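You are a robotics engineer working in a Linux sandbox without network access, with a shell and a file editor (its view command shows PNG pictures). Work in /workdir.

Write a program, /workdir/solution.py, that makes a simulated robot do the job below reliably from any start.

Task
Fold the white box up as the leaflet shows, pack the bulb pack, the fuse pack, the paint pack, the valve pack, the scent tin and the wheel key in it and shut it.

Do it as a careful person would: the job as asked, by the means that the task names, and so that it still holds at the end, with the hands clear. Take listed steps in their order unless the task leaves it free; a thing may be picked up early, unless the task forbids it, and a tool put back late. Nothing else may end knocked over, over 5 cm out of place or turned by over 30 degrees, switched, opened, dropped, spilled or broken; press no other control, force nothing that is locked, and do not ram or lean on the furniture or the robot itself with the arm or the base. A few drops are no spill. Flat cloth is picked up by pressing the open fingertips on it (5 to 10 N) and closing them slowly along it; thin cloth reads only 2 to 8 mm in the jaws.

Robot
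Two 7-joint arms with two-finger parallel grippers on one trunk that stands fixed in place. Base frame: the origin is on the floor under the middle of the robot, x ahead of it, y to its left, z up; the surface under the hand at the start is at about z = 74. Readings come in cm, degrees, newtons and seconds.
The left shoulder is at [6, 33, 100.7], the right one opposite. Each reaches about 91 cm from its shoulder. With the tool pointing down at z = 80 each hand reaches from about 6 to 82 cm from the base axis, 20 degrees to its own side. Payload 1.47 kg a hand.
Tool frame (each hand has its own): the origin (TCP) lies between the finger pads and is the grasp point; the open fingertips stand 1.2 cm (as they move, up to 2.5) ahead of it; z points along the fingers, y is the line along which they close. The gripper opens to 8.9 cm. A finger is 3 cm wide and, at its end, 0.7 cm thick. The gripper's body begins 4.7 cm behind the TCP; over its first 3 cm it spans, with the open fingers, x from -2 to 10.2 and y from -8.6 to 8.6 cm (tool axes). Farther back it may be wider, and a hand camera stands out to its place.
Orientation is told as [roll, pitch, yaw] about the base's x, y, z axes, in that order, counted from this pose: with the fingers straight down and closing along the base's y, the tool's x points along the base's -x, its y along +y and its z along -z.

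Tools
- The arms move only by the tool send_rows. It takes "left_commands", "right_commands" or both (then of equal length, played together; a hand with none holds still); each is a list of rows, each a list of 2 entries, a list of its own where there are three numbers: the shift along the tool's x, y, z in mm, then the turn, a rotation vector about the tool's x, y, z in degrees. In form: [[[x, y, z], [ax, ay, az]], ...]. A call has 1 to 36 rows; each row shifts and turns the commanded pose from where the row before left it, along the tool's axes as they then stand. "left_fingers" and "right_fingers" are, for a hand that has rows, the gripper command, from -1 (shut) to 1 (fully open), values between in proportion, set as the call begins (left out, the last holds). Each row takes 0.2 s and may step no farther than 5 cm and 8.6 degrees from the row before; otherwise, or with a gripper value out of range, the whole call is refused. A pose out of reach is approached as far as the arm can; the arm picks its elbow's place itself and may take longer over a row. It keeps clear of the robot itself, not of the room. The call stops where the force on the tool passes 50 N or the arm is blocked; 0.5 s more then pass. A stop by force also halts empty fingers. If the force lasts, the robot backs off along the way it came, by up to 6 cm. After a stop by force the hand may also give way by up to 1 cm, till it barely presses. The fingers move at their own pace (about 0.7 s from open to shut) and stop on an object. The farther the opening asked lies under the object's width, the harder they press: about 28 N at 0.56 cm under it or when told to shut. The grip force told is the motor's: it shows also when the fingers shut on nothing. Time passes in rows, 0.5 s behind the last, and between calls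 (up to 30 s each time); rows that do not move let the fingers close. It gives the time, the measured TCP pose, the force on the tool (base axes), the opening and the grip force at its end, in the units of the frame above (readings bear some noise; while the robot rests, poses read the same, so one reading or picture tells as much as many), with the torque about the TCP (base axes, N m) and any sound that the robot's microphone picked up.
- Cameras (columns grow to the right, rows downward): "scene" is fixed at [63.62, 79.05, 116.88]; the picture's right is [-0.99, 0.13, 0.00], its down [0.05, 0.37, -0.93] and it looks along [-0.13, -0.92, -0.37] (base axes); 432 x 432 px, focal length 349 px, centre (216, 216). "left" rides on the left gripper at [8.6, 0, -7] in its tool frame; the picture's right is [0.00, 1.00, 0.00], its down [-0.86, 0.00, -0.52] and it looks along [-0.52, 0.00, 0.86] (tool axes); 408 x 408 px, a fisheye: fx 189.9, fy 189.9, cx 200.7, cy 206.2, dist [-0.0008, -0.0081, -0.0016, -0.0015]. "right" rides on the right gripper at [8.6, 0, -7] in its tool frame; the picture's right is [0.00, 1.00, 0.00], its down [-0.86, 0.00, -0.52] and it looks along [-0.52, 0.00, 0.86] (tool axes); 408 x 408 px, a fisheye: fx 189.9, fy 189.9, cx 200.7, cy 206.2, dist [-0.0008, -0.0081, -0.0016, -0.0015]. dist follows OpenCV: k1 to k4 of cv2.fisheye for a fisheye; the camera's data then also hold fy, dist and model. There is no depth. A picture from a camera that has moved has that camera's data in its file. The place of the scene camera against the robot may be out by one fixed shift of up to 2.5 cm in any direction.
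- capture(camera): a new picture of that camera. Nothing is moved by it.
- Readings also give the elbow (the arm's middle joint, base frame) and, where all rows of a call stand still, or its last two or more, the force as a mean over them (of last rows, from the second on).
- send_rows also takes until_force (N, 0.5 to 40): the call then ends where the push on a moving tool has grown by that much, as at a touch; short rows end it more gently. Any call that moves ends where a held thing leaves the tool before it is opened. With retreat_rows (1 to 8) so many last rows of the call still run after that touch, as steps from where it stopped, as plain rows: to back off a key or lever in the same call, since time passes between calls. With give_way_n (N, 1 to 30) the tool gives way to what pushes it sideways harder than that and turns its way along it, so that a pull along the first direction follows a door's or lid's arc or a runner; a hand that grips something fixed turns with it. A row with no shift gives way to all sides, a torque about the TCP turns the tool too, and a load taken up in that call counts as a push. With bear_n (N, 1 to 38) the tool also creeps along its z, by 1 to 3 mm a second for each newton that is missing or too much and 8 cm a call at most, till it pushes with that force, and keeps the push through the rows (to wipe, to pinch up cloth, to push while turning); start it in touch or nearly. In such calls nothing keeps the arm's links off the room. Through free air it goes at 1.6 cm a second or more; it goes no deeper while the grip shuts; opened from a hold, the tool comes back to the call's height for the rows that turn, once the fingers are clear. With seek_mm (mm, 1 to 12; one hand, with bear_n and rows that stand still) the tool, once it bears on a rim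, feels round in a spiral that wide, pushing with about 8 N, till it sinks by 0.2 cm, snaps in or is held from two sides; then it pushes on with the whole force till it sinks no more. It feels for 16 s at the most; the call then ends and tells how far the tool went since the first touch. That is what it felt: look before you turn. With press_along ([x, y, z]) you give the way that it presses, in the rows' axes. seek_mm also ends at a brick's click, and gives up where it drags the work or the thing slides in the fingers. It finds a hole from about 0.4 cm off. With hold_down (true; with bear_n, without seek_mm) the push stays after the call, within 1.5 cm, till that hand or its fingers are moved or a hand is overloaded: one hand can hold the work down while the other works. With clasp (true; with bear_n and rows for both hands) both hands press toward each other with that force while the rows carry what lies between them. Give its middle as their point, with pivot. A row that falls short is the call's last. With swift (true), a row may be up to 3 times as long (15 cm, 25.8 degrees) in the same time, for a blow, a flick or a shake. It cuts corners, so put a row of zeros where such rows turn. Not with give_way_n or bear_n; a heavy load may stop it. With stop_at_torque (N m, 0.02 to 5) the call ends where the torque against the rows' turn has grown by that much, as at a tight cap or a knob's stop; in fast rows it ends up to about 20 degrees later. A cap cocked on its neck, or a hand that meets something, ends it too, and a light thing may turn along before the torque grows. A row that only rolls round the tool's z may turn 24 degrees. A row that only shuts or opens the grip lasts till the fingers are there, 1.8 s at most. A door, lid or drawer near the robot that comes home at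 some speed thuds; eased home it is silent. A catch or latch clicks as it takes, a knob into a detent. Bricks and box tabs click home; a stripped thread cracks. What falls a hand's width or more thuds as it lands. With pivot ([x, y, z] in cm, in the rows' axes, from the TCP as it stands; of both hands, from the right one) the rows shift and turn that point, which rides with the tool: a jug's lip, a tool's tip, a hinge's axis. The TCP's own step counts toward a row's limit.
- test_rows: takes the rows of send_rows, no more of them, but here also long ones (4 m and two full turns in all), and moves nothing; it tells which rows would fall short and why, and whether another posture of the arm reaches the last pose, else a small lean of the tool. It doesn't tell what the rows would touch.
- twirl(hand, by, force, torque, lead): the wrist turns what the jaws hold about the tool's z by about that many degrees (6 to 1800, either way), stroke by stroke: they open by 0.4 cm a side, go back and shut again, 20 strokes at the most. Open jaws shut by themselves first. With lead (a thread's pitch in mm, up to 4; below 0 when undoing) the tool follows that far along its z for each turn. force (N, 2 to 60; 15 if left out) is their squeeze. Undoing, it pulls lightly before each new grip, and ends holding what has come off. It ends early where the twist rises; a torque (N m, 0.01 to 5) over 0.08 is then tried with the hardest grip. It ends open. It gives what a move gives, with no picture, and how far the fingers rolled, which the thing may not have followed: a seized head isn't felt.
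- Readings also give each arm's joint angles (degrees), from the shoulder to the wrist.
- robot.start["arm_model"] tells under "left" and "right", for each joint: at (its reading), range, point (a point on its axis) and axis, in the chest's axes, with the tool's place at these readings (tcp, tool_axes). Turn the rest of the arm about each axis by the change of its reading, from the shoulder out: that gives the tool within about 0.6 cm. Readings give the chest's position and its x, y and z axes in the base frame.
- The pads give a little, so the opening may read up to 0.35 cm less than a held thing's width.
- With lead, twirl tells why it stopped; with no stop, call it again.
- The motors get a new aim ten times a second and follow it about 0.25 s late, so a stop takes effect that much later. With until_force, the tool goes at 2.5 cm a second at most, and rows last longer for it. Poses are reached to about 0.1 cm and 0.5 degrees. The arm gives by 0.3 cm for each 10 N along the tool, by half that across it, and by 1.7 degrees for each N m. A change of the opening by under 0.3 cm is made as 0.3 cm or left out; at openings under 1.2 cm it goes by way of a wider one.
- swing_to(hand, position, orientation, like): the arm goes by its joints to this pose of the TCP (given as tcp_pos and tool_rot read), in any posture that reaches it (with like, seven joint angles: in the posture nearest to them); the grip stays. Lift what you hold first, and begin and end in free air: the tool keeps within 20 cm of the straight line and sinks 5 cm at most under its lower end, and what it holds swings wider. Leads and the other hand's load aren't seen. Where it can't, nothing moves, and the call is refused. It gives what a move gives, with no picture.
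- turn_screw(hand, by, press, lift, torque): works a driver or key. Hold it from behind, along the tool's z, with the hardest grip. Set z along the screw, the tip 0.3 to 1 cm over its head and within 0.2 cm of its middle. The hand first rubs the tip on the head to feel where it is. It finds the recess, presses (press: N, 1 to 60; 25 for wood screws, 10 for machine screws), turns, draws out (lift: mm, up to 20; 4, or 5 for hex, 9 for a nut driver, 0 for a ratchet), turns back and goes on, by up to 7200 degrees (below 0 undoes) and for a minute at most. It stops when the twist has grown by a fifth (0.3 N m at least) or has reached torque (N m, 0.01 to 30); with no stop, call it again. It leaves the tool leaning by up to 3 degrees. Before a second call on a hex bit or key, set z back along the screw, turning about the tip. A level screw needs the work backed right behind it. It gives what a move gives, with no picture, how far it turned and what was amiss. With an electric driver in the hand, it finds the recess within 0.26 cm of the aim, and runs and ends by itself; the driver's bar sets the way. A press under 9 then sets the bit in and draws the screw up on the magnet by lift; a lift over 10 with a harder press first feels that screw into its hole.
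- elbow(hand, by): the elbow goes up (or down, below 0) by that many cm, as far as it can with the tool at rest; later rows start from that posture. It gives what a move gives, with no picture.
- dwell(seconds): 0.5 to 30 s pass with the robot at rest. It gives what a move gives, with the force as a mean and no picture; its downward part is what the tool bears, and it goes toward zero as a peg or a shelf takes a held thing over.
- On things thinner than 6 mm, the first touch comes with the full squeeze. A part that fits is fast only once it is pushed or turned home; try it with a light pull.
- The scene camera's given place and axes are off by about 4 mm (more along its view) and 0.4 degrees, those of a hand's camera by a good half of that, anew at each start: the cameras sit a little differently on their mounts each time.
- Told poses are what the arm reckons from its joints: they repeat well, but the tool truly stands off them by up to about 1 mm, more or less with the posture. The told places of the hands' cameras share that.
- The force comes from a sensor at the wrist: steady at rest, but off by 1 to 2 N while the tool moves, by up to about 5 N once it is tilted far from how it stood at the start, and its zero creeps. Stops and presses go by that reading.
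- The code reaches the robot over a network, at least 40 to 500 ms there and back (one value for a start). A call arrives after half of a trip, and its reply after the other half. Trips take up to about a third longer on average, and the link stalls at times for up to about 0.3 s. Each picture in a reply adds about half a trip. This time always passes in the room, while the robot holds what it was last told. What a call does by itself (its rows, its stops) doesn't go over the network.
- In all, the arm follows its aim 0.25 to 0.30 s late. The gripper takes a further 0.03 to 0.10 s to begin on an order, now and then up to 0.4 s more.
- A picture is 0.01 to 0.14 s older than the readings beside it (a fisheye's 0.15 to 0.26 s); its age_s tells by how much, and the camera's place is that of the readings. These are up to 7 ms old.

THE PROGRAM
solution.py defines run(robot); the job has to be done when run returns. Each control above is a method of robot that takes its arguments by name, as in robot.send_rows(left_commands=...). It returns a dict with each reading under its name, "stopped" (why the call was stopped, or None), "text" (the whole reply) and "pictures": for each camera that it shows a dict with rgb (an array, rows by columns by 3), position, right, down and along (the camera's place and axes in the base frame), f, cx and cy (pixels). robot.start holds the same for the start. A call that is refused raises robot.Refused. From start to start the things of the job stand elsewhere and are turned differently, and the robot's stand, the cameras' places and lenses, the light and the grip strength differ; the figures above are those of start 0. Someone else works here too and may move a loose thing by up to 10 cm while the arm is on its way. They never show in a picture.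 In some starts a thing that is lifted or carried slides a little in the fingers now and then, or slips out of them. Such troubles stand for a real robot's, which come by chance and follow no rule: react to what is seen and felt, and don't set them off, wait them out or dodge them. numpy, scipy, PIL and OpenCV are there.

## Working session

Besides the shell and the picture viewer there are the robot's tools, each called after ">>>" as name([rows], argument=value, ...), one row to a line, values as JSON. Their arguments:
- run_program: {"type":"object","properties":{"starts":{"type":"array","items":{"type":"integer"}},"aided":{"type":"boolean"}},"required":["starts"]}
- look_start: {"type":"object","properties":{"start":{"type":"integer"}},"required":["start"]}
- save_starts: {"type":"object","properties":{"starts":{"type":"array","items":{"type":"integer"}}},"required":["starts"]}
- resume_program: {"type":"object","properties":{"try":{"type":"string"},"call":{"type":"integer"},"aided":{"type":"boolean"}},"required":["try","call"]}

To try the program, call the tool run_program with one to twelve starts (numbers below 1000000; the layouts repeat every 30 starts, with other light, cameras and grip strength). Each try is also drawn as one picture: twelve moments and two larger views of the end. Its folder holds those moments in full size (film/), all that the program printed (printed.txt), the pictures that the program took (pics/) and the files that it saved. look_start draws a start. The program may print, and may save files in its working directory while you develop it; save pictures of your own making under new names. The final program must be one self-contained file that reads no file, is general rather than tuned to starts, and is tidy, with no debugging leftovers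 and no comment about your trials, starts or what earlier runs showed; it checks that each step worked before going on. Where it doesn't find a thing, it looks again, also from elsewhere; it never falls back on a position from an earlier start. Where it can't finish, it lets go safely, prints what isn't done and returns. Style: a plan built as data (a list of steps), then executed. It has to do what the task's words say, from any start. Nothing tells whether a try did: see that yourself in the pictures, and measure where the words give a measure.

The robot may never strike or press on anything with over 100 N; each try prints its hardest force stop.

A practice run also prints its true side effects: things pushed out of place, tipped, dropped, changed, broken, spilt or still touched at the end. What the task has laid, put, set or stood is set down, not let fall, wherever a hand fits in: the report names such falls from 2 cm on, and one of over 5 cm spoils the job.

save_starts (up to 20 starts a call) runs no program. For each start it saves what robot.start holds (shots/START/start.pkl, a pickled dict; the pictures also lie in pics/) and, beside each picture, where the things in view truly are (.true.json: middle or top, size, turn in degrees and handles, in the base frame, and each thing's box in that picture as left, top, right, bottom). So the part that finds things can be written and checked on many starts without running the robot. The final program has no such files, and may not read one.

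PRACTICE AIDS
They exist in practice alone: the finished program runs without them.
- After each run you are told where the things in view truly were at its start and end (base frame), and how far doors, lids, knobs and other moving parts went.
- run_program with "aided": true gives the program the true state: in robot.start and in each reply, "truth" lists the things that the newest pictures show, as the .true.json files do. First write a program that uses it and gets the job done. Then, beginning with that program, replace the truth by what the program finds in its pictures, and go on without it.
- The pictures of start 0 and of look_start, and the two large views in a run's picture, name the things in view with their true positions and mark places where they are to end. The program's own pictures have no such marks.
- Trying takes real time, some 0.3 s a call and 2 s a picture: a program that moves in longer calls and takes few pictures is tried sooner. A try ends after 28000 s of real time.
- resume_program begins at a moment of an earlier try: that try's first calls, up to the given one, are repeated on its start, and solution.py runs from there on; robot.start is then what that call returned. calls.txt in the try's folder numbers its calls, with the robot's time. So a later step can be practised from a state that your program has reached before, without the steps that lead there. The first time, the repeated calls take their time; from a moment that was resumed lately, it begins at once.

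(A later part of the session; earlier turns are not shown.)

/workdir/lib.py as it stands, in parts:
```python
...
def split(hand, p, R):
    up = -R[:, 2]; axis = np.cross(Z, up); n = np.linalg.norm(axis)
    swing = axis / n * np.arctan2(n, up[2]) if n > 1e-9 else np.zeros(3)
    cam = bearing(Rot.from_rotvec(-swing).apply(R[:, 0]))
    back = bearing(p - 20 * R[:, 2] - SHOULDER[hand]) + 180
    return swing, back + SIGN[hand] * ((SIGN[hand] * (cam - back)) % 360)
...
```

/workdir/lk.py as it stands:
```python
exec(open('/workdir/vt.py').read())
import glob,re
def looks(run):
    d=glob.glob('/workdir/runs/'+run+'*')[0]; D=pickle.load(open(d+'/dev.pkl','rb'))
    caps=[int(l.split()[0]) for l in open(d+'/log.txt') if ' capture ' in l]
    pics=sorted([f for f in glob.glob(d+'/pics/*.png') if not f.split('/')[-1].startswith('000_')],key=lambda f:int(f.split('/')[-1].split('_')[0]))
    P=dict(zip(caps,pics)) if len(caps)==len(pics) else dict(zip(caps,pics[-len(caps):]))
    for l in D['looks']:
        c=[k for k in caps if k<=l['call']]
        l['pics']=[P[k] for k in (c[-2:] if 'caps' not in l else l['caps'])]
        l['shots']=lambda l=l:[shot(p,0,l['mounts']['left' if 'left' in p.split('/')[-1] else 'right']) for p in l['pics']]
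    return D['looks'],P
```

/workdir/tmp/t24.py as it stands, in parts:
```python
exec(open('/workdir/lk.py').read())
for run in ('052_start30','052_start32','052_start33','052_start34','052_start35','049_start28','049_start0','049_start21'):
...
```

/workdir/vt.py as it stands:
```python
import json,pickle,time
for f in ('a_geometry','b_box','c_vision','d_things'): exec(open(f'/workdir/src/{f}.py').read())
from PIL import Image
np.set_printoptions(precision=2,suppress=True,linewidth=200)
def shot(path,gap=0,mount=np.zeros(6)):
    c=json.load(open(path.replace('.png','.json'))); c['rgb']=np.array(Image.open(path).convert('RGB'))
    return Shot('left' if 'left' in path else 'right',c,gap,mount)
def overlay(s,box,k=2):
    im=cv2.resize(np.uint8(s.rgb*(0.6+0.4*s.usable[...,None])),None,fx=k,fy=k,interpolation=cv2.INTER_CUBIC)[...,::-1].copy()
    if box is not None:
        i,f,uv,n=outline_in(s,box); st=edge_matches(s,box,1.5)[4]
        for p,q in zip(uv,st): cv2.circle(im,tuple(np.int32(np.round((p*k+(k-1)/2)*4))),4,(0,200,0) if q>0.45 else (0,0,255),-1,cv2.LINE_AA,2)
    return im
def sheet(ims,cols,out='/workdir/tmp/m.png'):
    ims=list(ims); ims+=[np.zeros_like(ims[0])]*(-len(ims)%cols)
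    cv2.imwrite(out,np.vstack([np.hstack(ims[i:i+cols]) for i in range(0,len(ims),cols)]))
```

```bash
cd /workdir; cat > pv.py <<'EOF'
"""pv.py run call call ... : sheet of the pictures captured at these calls"""
exec(open('/workdir/lk.py').read())
import sys
L,P=looks(sys.argv[1]); ims=[]
for c in map(int,sys.argv[2:]):
    im=cv2.resize(cv2.imread(P[c]),None,fx=1.3,fy=1.3,interpolation=cv2.INTER_CUBIC)[:430]; cv2.putText(im,str(c)+P[c][-9:-4],(5,20),0,0.6,(0,255,255),2); ims.append(im)
sheet(ims,3)
EOF
grep -E '^(4[789]|5[0-9]|60)[0-9] capture' runs/056_start36/log.txt | awk '{printf "%s%s ",$1,substr($4,2,1)}'; python pv.py 056_start36 480 486 487 555 592 593
```

```text
476r 477l 480l 486r 487l 489r 490l 492l 493r 495l 496r 504r 505l 508l 517r 518l 521l 524l 535r 536l 539l 550r 551l 554l 566r 567l 569r 570l 572l 573r 575l 576r 578l 579r 581l 582r 584l 585r 592l 593r 599r 600l 602r 603l 607r 608l Traceback (most recent call last):
  File "/workdir/pv.py", line 6, in <module>
    im=cv2.resize(cv2.imread(P[c]),None,fx=1.3,fy=1.3,interpolation=cv2.INTER_CUBIC)[:430]; cv2.putText(im,str(c)+P[c][-9:-4],(5,20),0,0.6,(0,255,255),2); ims.append(im)
                             ~^^^
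KeyError: 555
```

View /workdir/tmp/m.png

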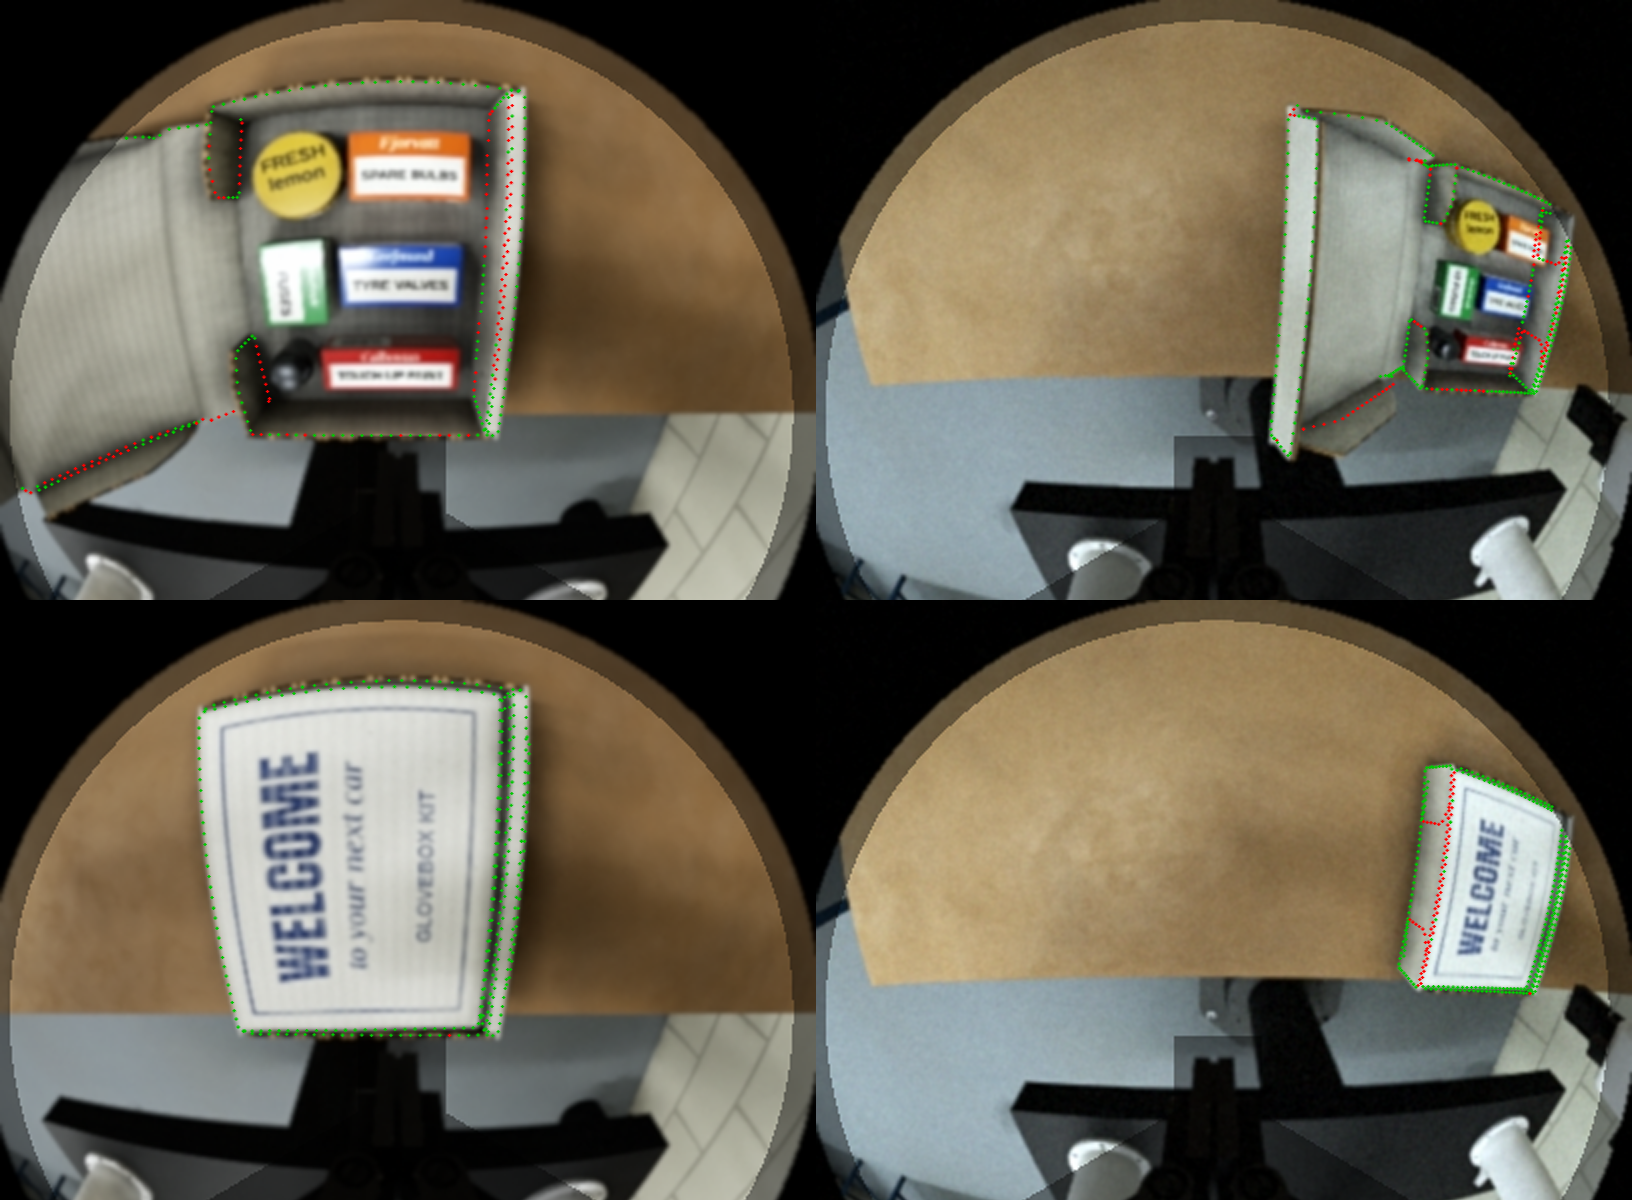

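```bash
cd /workdir; python pv.py 056_start36 480 486 487 567 592 593
```

```text
(no output)
```

View /workdir/tmp/m.png

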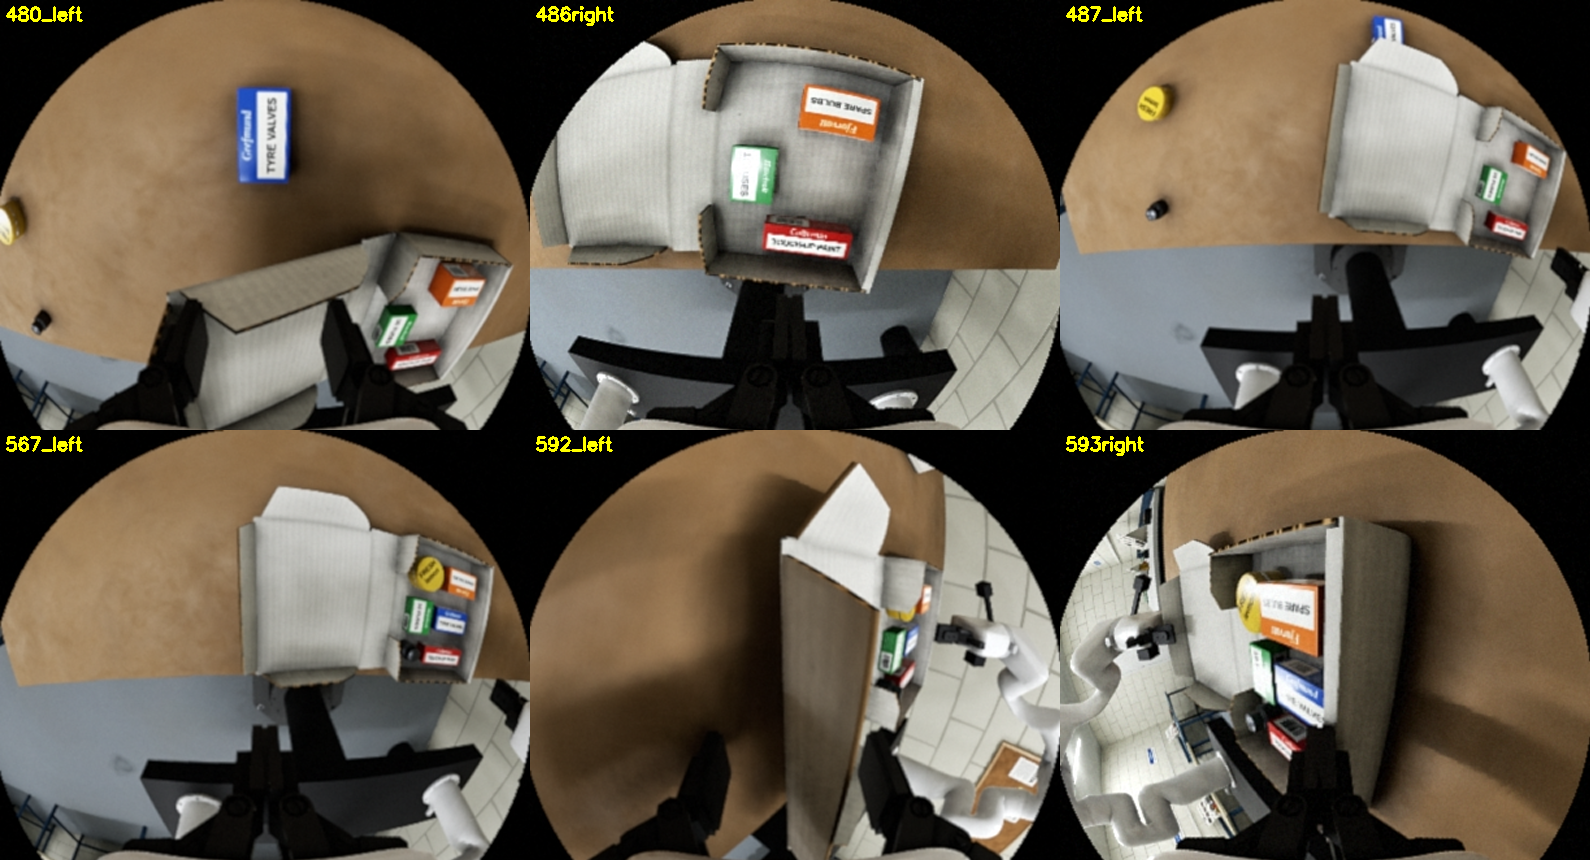

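```bash
cd /workdir; python - <<'EOF'
import glob,re,numpy as np
R={}
for d in sorted(glob.glob('runs/056*')):
    cur=None;k=0
    for l in open(d+'/log.txt'):
        if l.startswith('---'): cur=' '.join(l.split()[2:-1])[:24];k=0
        m=re.match(r'\s+confirm (\d+): (\S+) (\S+) (\S+) shift (\S+) turn (\S+)',l)
        if m: R.setdefault((cur,k),[]).append([float(x) for x in m.groups()[1:]]);k+=1
for k,v in R.items():
    v=np.array(v); print(f'{str(k):34}',len(v),'ag min %.2f med %.2f'%(v[:,0].min(),np.median(v[:,0])),' single max-min %.2f'%v[:,1:3].max(1).min(),' shift max %.2f turn %.1f'%(v[:,3].max(),np.abs(v[:,4]).max()))
EOF
```

```text
('lay the blank along the ', 0)    27 ag min 0.56 med 0.72  single max-min 0.58  shift max 0.45 turn 0.5
('lay the blank along the ', 1)    27 ag min 0.55 med 0.81  single max-min 0.60  shift max 0.27 turn 0.4
('start the far side', 0)          8 ag min 0.79 med 0.95  single max-min 0.80  shift max 0.21 turn 0.6
('fold the far side up', 0)        8 ag min 0.82 med 0.85  single max-min 0.83  shift max 0.20 turn 0.4
('fold the near side up', 0)       8 ag min 0.78 med 0.80  single max-min 0.79  shift max 0.13 turn 0.4
('turn the back ears in', 0)       8 ag min 0.68 med 0.75  single max-min 0.71  shift max 0.29 turn 0.3
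('turn the front ears in', 0)      8 ag min 0.60 med 0.63  single max-min 0.65  shift max 0.29 turn 0.3
('crease the top of the fr', 0)    8 ag min 0.52 med 0.57  single max-min 0.52  shift max 0.27 turn 0.9
('raise the front wall', 0)        8 ag min 0.65 med 0.68  single max-min 0.69  shift max 0.26 turn 0.2
('roll the front wall over', 0)    8 ag min 0.69 med 0.78  single max-min 0.70  shift max 0.31 turn 0.5
('lock the front wall', 0)         8 ag min 0.64 med 0.70  single max-min 0.64  shift max 0.56 turn 0.3
('start the far wing', 0)          8 ag min 0.61 med 0.71  single max-min 0.68  shift max 0.13 turn 0.6
('fold the far wing in', 0)        8 ag min 0.62 med 0.67  single max-min 0.60  shift max 0.26 turn 0.5
('fold the near wing in', 0)       8 ag min 0.64 med 0.69  single max-min 0.63  shift max 0.24 turn 0.5
('fold the flap in', 0)            8 ag min 0.53 med 0.56  single max-min 0.71  shift max 0.28 turn 0.2
('start the back wall', 0)         8 ag min 0.68 med 0.69  single max-min 0.69  shift max 0.11 turn 0.3
('raise the back wall', 0)         8 ag min 0.42 med 0.55  single max-min 0.53  shift max 1.03 turn 0.6
('shut the lid', 0)                8 ag min 0.51 med 0.77  single max-min 0.56  shift max 0.18 turn 0.8
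```

```bash
cd /workdir && wc -l src/*.py && cat src/a_geometry.py src/b_box.py
```

```text
   75 src/a_geometry.py
  119 src/b_box.py
  197 src/c_vision.py
  131 src/d_things.py
  168 src/e_rig.py
  155 src/f_look.py
  381 src/g_fold.py
  202 src/h_pack.py
  125 src/i_plan.py
 1553 total
"""Fold the white mailer box, pack the six things in it and shut it.

The flat blank is laid along the table's edge so that a finger gets under its panels. One hand holds
it down while the other folds each panel past square, because the creases spring back. The hand
cameras measure the box and its folds after every step. Lengths are in cm, angles in degrees.
"""
from collections import namedtuple
from contextlib import suppress
from functools import partial
from itertools import product

import cv2
import numpy as np
from scipy.ndimage import map_coordinates
from scipy.optimize import least_squares, minimize
from scipy.spatial.transform import Rotation

X, Y, Z = np.eye(3)
TABLE = 74.0
SIGN = {'left': 1, 'right': -1}
TRIES = 4


class Trouble(Exception):
    """A step went wrong; it may be tried again after a new look."""


# ---------------------------------------------------------------- geometry

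def vec(*values):
    return np.array(values, float)


def norm(v):
    return float(np.linalg.norm(v))


def unit(v):
    return v / (np.linalg.norm(v, axis=-1, keepdims=True) + 1e-12)


def cos(angle):
    return np.cos(np.radians(angle))


def sin(angle):
    return np.sin(np.radians(angle))


def wrap(angle, period=360):
    return (angle + period / 2) % period - period / 2


def heading(angle):
    return vec(cos(angle), sin(angle), 0)


def bearing(v):
    return float(np.degrees(np.arctan2(v[1], v[0])))


def spin(rotvec):
    return Rotation.from_rotvec(np.radians(rotvec)).as_matrix()


def turn(a, b):
    """Rotation vector from orientation a to orientation b, in the axes of a."""
    return np.degrees(Rotation.from_matrix(a.T @ b).as_rotvec())


def tool(camera=0, toward=0, lean=0):
    """Fingers down with the camera on the given bearing, the wrist then leant toward another bearing."""
    x = heading(camera)
    return spin(heading(toward + 90) * lean) @ np.c_[x, np.cross(-Z, x), -Z]


# ---------------------------------------------------------------- the box
# Box axes: origin on the table under the middle of the base, a away from the robot, v toward the lid.

CARD, HALF = 0.3, 0.15                         # the card's thickness, and half of it
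SIDE, FRONT, BACK = 10.16, -8.16, 8.16         # where the creases lie on the flat blank
TOP, INNER, LID, WING, FLAP, EAR = -12.97, -13.62, 12.97, 9.7, 28.27, 7.83
WALL, TUCK = 4.8, 3.9                          # width of a wall, and of a wing or the flap
Panel = namedtuple('Panel', 'parent hinge out outline')
ENDS = {'far': 1, 'near': -1}


def blank_panels():
    def across(parent, v, out, half):
        return Panel(parent, vec(0, v, HALF), out, half + [(-a, w) for a, w in half[::-1]])

    panels = {
        'base': across(None, 0, Y, [(SIDE, FRONT), (SIDE, BACK)]),
        'front wall': across('base', FRONT, -Y, [(SIDE, TOP), (SIDE, FRONT)]),
        'wall top': across('front wall', TOP, -Y, [(9.95, INNER), (9.95, TOP)]),
        'inner wall': across('wall top', INNER, -Y, [(3.7, -18.2), (4.0, -18.5), (7.2, -18.5), (7.5, -18.2),
                                                     (9.55, -18.2), (9.85, INNER)]),
        'back wall': across('base', BACK, Y, [(10.0, BACK), (10.0, LID)]),
        'lid': across('back wall', LID, Y, [(WING, LID), (WING, FLAP)]),
        'flap': across('lid', FLAP, Y, [(9.1, FLAP), (8.0, 32.2)]),
    }
    for end, s in ENDS.items():
        for name, parent, hinge, out, outline in (
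            ('side', 'base', (SIDE, 0), X, [(SIDE, -EAR), (14.95, -EAR), (14.95, EAR), (SIDE, EAR)]),
            ('front ear', end + ' side', (0, -EAR), -Y,
             [(10.45, -13.7), (13.85, -13.7), (14.8, -11.8), (14.8, -EAR), (10.45, -EAR)]),
            ('back ear', end + ' side', (0, EAR), Y,
             [(10.45, EAR), (14.8, EAR), (14.8, 11.3), (13.8, 13.25), (10.45, 13.25)]),
            ('wing', 'lid', (WING, 0), X,
             [(WING, 13.5), (11.1, 14.2), (12.1, 15.2), (13.6, 18), (13.6, 26), (WING, 27.5)]),
        ):
            flip = vec(s, 1, 1)
            panels[f'{end} {name}'] = Panel(parent, vec(*hinge, HALF) * flip, out * flip,
                                            [(s * a, v) for a, v in outline[::s]])
    return panels


PANELS = blank_panels()
NAMES = list(PANELS)
STEEPEST = 100                                 # no crease stays folded farther


def outline_points():
    """Rows of: panel, crease that the point lies on (or -1), point, way along the edge, way out."""
    rows = []
    for i, name in enumerate(NAMES):
        corners = np.array([(a, v, HALF) for a, v in PANELS[name].outline])
        for p, q in zip(corners, np.roll(corners, -1, 0)):
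            along, n = unit(q - p), int(norm(q - p) / 0.6)
            for point in (p + (q - p) * (k + 0.5) / n for k in range(n)):
                crease = -1
                for j, (other, panel) in enumerate(PANELS.items()):
                    joined = other == name or panel.parent == name
                    inside = cv2.pointPolygonTest(np.float32(panel.outline), tuple(point[:2]), True) > -0.02
                    if j and joined and inside and abs((point - panel.hinge) @ panel.out) < 0.02:
                        crease = j
                rows.append([i, crease, *point, *along, *np.cross(along, Z)])
    table = np.array(rows)
    return table[:, 0].astype(int), table[:, 1].astype(int), table[:, 2:5], table[:, 5:8], table[:, 8:]


OWNER, CREASE, POINT, ALONG, OUTWARD = outline_points()


class Box:
    """Where the box lies, which way its lid points and how far each panel is folded."""

    def __init__(self, x, y, lid, folds=None):
        self.centre, self.lid = vec(x, y, TABLE), lid
        self.folds = dict(folds or dict.fromkeys(NAMES, 0.0))
        self.side = 1 if sin(lid) > 0 else -1
        self.axes = np.c_[self.side * heading(lid - 90), heading(lid), Z]
        self.rear, self.fore = ('left', 'right')[::self.side]      # the hands on the lid's and the front's side

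    def moved(self, dx=0.0, dy=0.0, dturn=0.0, folds=None):
        return Box(self.centre[0] + dx, self.centre[1] + dy, self.lid + dturn, {**self.folds, **(folds or {})})

    def folded(self, folds, slack=0):
        return all(self.folds[name] >= least - slack for name, least in folds.items())

    def world(self, point):
        return self.centre + np.asarray(point, float) @ self.axes.T

    def local(self, point):
        return (point - self.centre) @ self.axes

    def encloses(self, points, margin=0.0):
        """Whether points lie over the base."""
        return np.all(np.abs(self.local(points)[..., :2]) < vec(SIDE, BACK) + margin, -1)

    def at(self, point, rot, spot):
        """The hand's pose that puts a spot of the tool on a point; point and rot are in box axes."""
        return self.world(vec(*point) - rot @ vec(*spot)), self.axes @ rot @ np.diag([1.0, self.side, 1.0])

    def spot_of(self, pose, spot):
        return self.local(pose[0] + pose[1] @ (vec(*spot) * vec(1, self.side, 1)))

    def frames(self):
        """For each panel, the rotation and the shift that take the flat blank's points to the base frame."""
        bends = spin([np.cross(p.out, Z) * self.folds[name] for name, p in PANELS.items()])
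        placed = {None: (self.axes, self.centre)}
        for (name, panel), bend in zip(PANELS.items(), bends):
            rot, shift = placed[panel.parent]
            placed[name] = rot @ bend, shift + rot @ (panel.hinge - bend @ panel.hinge)
        return np.array([placed[n][0] for n in NAMES]), np.array([placed[n][1] for n in NAMES])

    def top(self):
        """The height of the highest panel above the table."""
        return max(corners[:, 2].max() for corners in self.corners()) - TABLE

    def corners(self):
        return [np.array([(a, v, HALF) for a, v in p.outline]) @ rot.T + shift
                for p, rot, shift in zip(PANELS.values(), *self.frames())]
```

```bash
cd /workdir && cat src/e_rig.py src/f_look.py
```

```text
# ---------------------------------------------------------------- moving the arms

DOWN = np.diag([-1.0, 1.0, -1.0])
REACH = 2.48                                   # of the shut fingertips, ahead of the TCP
TIP = (0, 0, REACH)                            # spots on the shut fingertips, in tool axes
CAMERA_EDGE, BACK_EDGE = (1.48, 0, REACH), (-1.48, 0, REACH)
REAR_FACE, FORE_FACE = (0, -0.52, REACH), (0, 0.52, REACH)
REST, PLAIN = vec(46, 22, TABLE + 31), [15, 0, 0, 120, 0, 60, 0]       # a resting hand's place and joint angles


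def shoulder(hand):
    return vec(6, 33 * SIGN[hand], 100.7)


def tip_ahead(gap):
    """How far the fingertips stand ahead of the TCP at this opening."""
    return np.sqrt(30.25 - (gap / 2 - 0.895) ** 2) - 2.95


def lowest_spot(rot):
    return (*(vec(1.48, 0.52) * np.clip(-20 * rot[2, :2], -1, 1)), REACH)


def raised(pose, by):
    return pose[0] + Z * by, pose[1]


def wrist_angles(hand, pose):
    """A pose's lean as a rotation vector, and its camera's bearing counted from the wrist's stop."""
    point, rot = pose
    axis = np.cross(rot[:, 2], Z)
    lean = unit(axis) * np.degrees(np.arctan2(norm(axis), -rot[2, 2]))
    arm = bearing(point - 20 * rot[:, 2] - shoulder(hand))
    return lean, arm + wrap(bearing(spin(-lean) @ rot[:, 0]) - arm)


def leg(hand, start, end, step, angle):
    """Poses, one for each row, that lead straight from start to end."""
    (lean0, camera0), (lean1, camera1) = wrist_angles(hand, start), wrist_angles(hand, end)
    if norm(turn(start[1], end[1])) < 20:
        camera1 = camera0 + wrap(camera1 - camera0)
    rows = max(norm(end[0] - start[0]) / step, (norm(lean1 - lean0) + abs(camera1 - camera0)) / angle, 0.5)
    return [(start[0] + (end[0] - start[0]) * t,
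             spin(lean0 + (lean1 - lean0) * t) @ tool(camera0 + (camera1 - camera0) * t))
            for t in np.linspace(0, 1, int(np.ceil(rows - 1e-6)) + 1)[1:]]


class Rig:
    """The two arms. A pose is the TCP's position and the tool's axes, in the base frame."""

    def __init__(self, robot):
        self.robot, self.reading = robot, robot.start
        self.aim = {hand: self.pose(hand) for hand in SIGN}
        self.trail = {hand: [] for hand in SIGN}               # the way each hand came
        self.pushes = {}                                       # what the hands that hold something down press with
        self.mounts = {hand: np.zeros(6) for hand in SIGN}

    def pose(self, hand):
        rot = Rotation.from_euler('xyz', self.reading[hand + '_tool_rot'], degrees=True).as_matrix()
        return vec(*self.reading[hand + '_tcp_pos']), rot @ DOWN

    def force(self, hand):
        return vec(*self.reading[hand + '_contact_force'])

    def gap(self, hand):
        return self.reading[hand + '_finger_gap']

    def heard(self, sound):
        return any(line.startswith('heard') and sound in line for line in self.reading['text'].splitlines())

    def gripping(self, hand):
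        return self.reading[hand + '_grip_force'] > 1.5 and 'left the tool' not in self.reading['text']

    def shot(self, hand):
        picture = self.robot.capture(camera=hand)['pictures'][hand]
        return Shot(hand, picture, self.gap(hand), self.mounts[hand])

    def wait(self, seconds):
        self.reading = self.robot.dwell(seconds=seconds)

    def play(self, paths, gap, touch):
        """One call. Returns whether the paths were followed to their ends."""
        order = {} if touch is None else {'until_force': touch}
        for hand, path in paths.items():
            order[hand + '_commands'] = [[(10 * (q - p) @ rot).tolist(), turn(rot, then).tolist()]
                                         for (p, rot), (q, then) in zip([self.aim[hand]] + path, path)]
            if gap is not None:
                order[hand + '_fingers'] = float(np.clip(gap / 4.44 - 1, -1, 1))
        try:
            self.reading = self.robot.send_rows(**order)
        except self.robot.Refused as refusal:
            raise Trouble(f'a move was refused: {refusal}')
        text, stopped = self.reading['text'], self.reading['stopped']
        short = 'out of reach' in text or 'would meet' in text
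        for hand, path in paths.items():
            self.aim[hand] = self.pose(hand) if stopped or short else path[-1]
            last = np.argmin([norm(p - self.aim[hand][0]) for p, _ in path]) if stopped or short else len(path)
            self.trail[hand] += path[:last]
            self.pushes.pop(hand, None)
        eased = [hand for hand, (newtons, zero) in self.pushes.items()
                 if stopped and (self.force(hand) - zero)[2] < newtons / 3]        # a stop takes both hands' push off
        self.aim.update({hand: self.pose(hand) for hand in eased})
        if short:
            raise Trouble('a pose is out of reach')
        if stopped and 'left the tool' not in text and 'as much as was asked' not in text:
            raise Trouble(f'the arm was stopped: {stopped}')
        for hand in eased:
            self.bear(hand, *self.pushes[hand])
        return not stopped

    def move(self, ways, gap=None, step=4.0, angle=8.0, still=0, touch=None):
        """Take each hand through its poses. Returns False if a touch or a thing leaving the grip ended it."""
        paths = {}
        for hand, way in ways.items():
            paths[hand] = [self.aim[hand]]
            for pose in way or [self.aim[hand]]:
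                paths[hand] += leg(hand, paths[hand][-1], pose, step, angle)
        count = max(map(len, paths.values())) + still
        paths = {hand: path + path[-1:] * (count - len(path)) for hand, path in paths.items()}
        return all(self.play({hand: path[i:i + 36] for hand, path in paths.items()}, gap, touch)
                   for i in range(1, count, 36))

    def go(self, hand, *way, **options):
        return self.move({hand: way}, **options)

    def over(self, hand, goal, height):
        """The way to a pose that keeps the TCP at least this high above the table until it is over the goal."""
        return [raised(pose, max(0, TABLE + height - pose[0][2])) for pose in (self.aim[hand], goal)] + [goal]

    def bear(self, hand, newtons, zero):
        """Shift the aim of a touching hand till it presses straight down with this force."""
        for _ in range(4):
            excess = self.force(hand) - zero - Z * newtons
            if norm(excess) < 0.15 * newtons + 1:
                break
            point, rot = self.aim[hand]
            out = unit((point - shoulder(hand)) * (1, 1, 0))
            shift = excess * (0.035, 0.035, 0.05) + 0.02 * (out * excess[2] + Z * (out @ excess))
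            self.go(hand, (point + shift, rot), step=0.5)
        self.pushes[hand] = newtons, zero

    def lift_off(self, *hands, by=8):
        """Take the push off straight upward, so that nothing is dragged along."""
        self.move({hand: [raised(self.pose(hand), 0.1), raised(self.pose(hand), by)] for hand in hands})

    def back_out(self, hand):
        """Leave the way the hand came, as far as the first place that is clear above."""
        if self.force(hand)[2] > 8:
            return self.lift_off(hand)
        way = self.trail[hand][::-1]
        clear = [i for i, (point, _) in enumerate(way) if point[2] > TABLE + 10]
        self.go(hand, *way[:clear[0] + 1 if clear else None])

    def rest(self, hand):
        """Swing an arm into its plain posture, high above the table."""
        self.go(hand, raised(self.aim[hand], max(0, REST[2] - self.aim[hand][0][2])))
        with suppress(self.robot.Refused):
            self.reading = self.robot.swing_to(hand=hand, position=(REST * (1, SIGN[hand], 1)).tolist(),
                                               orientation=[0, 0, 180], like=PLAIN)
        self.aim[hand], self.trail[hand] = self.pose(hand), []

    def untwist(self, *hands):
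        """An arm twists at the shoulder over many moves; left so, it runs into its stops."""
        for hand in hands:
            if abs(self.reading[hand + '_joint angles'][2]) > 15:
                self.rest(hand)


# ---------------------------------------------------------------- looking

CAMERA = (8.6, 0, -7)
ROLLED = dict.fromkeys(('front wall', 'wall top', 'inner wall', 'far side', 'near side', 'far front ear',
                        'near front ear'), 90.0)
READ_TOGETHER = {'front wall': ('front wall', 'wall top'), 'wall top': ('front wall', 'wall top'),
                 'lid': ('back wall', 'lid')}
VIEWS = ((48, 33, 10), (66, 33, 25), (48, 18, 10), (52, 50, 15), (66, 18, 25))     # camera x, |y|, lean


class Job:
    """What is known of the scene so far."""

    def __init__(self, robot):
        self.rig = Rig(robot)
        self.edge = self.box = None
        self.bare = np.zeros(MAP.shape[:2], bool)              # where the table has been seen bare
        self.things = {}                                       # those that lie loose
        self.packed = set()                                    # those that lie in their places in the box
        self.marks = set()                                     # what was felt or heard to be done
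        self.held = None                                       # the hand that carries a thing

    def clear_height(self):
        """A height of the TCP at which the fingers pass over everything."""
        return max(self.box.top() if self.box else 0, 8) + 6

    def boxed(self, point, margin=0.0):
        return 'locked' in self.marks and self.box.encloses(point, margin)

    def on_table(self, point):
        outline = cv2.convexHull(np.int32(np.argwhere(self.bare)[:, ::-1]))
        return (point[0] > self.edge and not self.boxed(point)
                and cv2.pointPolygonTest(outline, tuple(cells(point)), False) >= 0)

    def note_bare(self, shots):
        for shot in shots:
            bare = np.uint8(shot.from_above()[0] & (MAP[..., 0] > self.edge))
            count, labels = cv2.connectedComponents(cv2.morphologyEx(bare, cv2.MORPH_OPEN, np.ones((3, 3), np.uint8)))
            self.bare |= (labels > 0) & (np.bincount(labels.ravel())[labels] > 1500)

    def note_things(self, shots, names):
        """Look for these things in the box and on the table; the key last, since dark faces of others resemble it."""
        found, overhead = {}, [shot for shot in shots if self.boxed(shot.eye, -1.5)]
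        for name in names:
            known = {**self.things, **{other: in_place(self.box, other) for other in self.packed}, **found}
            others = [solid(thing) for other, thing in known.items() if other != name and name == 'wheel key']

            def apart(point):
                return all(distance_to(other, point) > 1.1 for other in others)

            thing = (find_thing(shots, name, lambda point: self.on_table(point) and apart(point), self.edge)
                     or find_thing(overhead, name, apart, self.edge, self.box))
            if thing:
                found[name] = thing
        self.things.update(found)
        return found


def camera_pose(point, rot):
    return vec(*point) - rot @ vec(*CAMERA), rot


def locate_box(job, shots, turns):
    """Search the whole table for the box as it is folded now."""
    prior = job.box or Box(0, 0, 90)
    fits = [fit_box(shots, search_box(shot, prior, turns, job.edge), reaches=(8, 4, 2)) for shot in shots]
    return max(fits, key=lambda box: agreement(shots, box))


def survey(job, attempt=0):
    """Look the table over from more and more places till the box and the loose things are found."""
    rig, shots = job.rig, box_views(job, 15 * attempt) if 'locked' in job.marks else []
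    wanted = [name for name in KINDS if name not in job.packed]
    job.things = {}
    rig.untwist(*SIGN)
    for number, (x, y, lean) in enumerate(VIEWS):
        rot = tool(0, 180, lean)
        poses = {hand: camera_pose((x, sign * (y + 4 * attempt), TABLE + 38), rot) for hand, sign in SIGN.items()}
        rig.move({hand: rig.over(hand, pose, job.clear_height()) for hand, pose in poses.items()}, gap=0, still=2)
        new = [rig.shot(hand) for hand in SIGN]
        shots += new
        job.edge = job.edge or table_edge(new)
        if job.edge is None:
            continue
        job.note_bare(new)
        if job.box is None:
            box = locate_box(job, new, np.arange(0, 360, 5))
            job.box = box if agreement(new, box) > 0.55 else None
        if number and len(job.note_things(shots, wanted)) == len(wanted) and job.box:
            return


def surveyed(job, attempt=0):
    return job.box is not None and len(job.things) + len(job.packed) == len(KINDS)


def box_views(job, camera=0, spread=0, close=None):
    """Pictures from over the front and over the lid, or from close on both sides of a line across the box."""
    rig, box = job.rig, job.box
    front = (3, -2 - spread, 24) if 'locked' in job.marks else (4, -13 - spread, 33)
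    eyes = (front, (4, 27 + spread, 33)) if close is None else ((3, close - 11, 25), (3, close + 14, 25))
    poses = {box.fore: box.at(eyes[0], tool(camera), CAMERA), box.rear: box.at(eyes[1], tool(-camera), CAMERA)}
    rig.move({hand: rig.over(hand, pose, job.clear_height()) for hand, pose in poses.items()}, gap=0, still=2)
    shots = [rig.shot(hand) for hand in poses]
    rig.untwist(*SIGN)
    return shots


def measure_box(shots, box, names):
    box = fit_box(shots, box, reaches=(10, 5, 3))
    for name in names:
        box = read_folds(shots, box, READ_TOGETHER.get(name, (name,)))
    bent = [name for name in NAMES if box.folds[name] > 8 and not (name in ROLLED and box.folds['inner wall'])]
    return fit_box(shots, box, bent, reaches=(4, 2, 2))


def look(job, folds=(), close=None):
    """Measure where the box is and read the named folds; from more places, if one seems short of its angle."""
    folds, shots = dict(folds), []
    for view in ((0, 0, close), (25, 4), (-25, 0)):
        new = box_views(job, *view)
        box = measure_box(new, job.box, folds)
        if agreement(new, box) < 0.55:
            other = measure_box(new, locate_box(job, new, np.arange(-48, 49, 4)), folds)
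            box = max(box, other, key=lambda b: agreement(new, b))
        if agreement(new, box) > 0.4:
            shots = [shot for shot in shots if agreement([shot], box) > 0.4] + new
            moved = norm(box.centre - job.box.centre)
            job.box = measure_box(shots, box, folds) if len(shots) > 2 else box
            if moved < 5 and job.box.folded(folds):
                break
    if not shots:
        raise Trouble('the box is not to be made out')
    return shots


def confirm(job):
    """Make sure, with the hands where they are, that nobody has moved the box since it was measured."""
    shots = [job.rig.shot(hand) for hand in SIGN]
    box = fit_box(shots, job.box, reaches=(8, 4, 2))
    job.rig.robot.note('   confirm %d: %.2f %s shift %.2f turn %.1f' % (job.rig.robot.n, agreement(shots, box), ' '.join('%.2f' % agreement([s], box) for s in shots), norm(box.centre - job.box.centre), box.lid - job.box.lid))


def calibrate(job, attempt):
    """Find how the cameras sit on their mounts, from views of the flat blank with the wrists turned."""
    shots = box_views(job, 110, 8) + box_views(job)
    job.box = fit_box(shots, job.box, mounts=job.rig.mounts, reaches=(6, 3, 2, 2))
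    if agreement(shots, job.box) > 0.6:
        job.marks.add('calibrated')
        edge = table_edge(shots[2:])
        job.edge = edge if edge and abs(edge - job.edge) < 1 else job.edge
    else:
        job.rig.mounts = {hand: np.zeros(6) for hand in SIGN}
```

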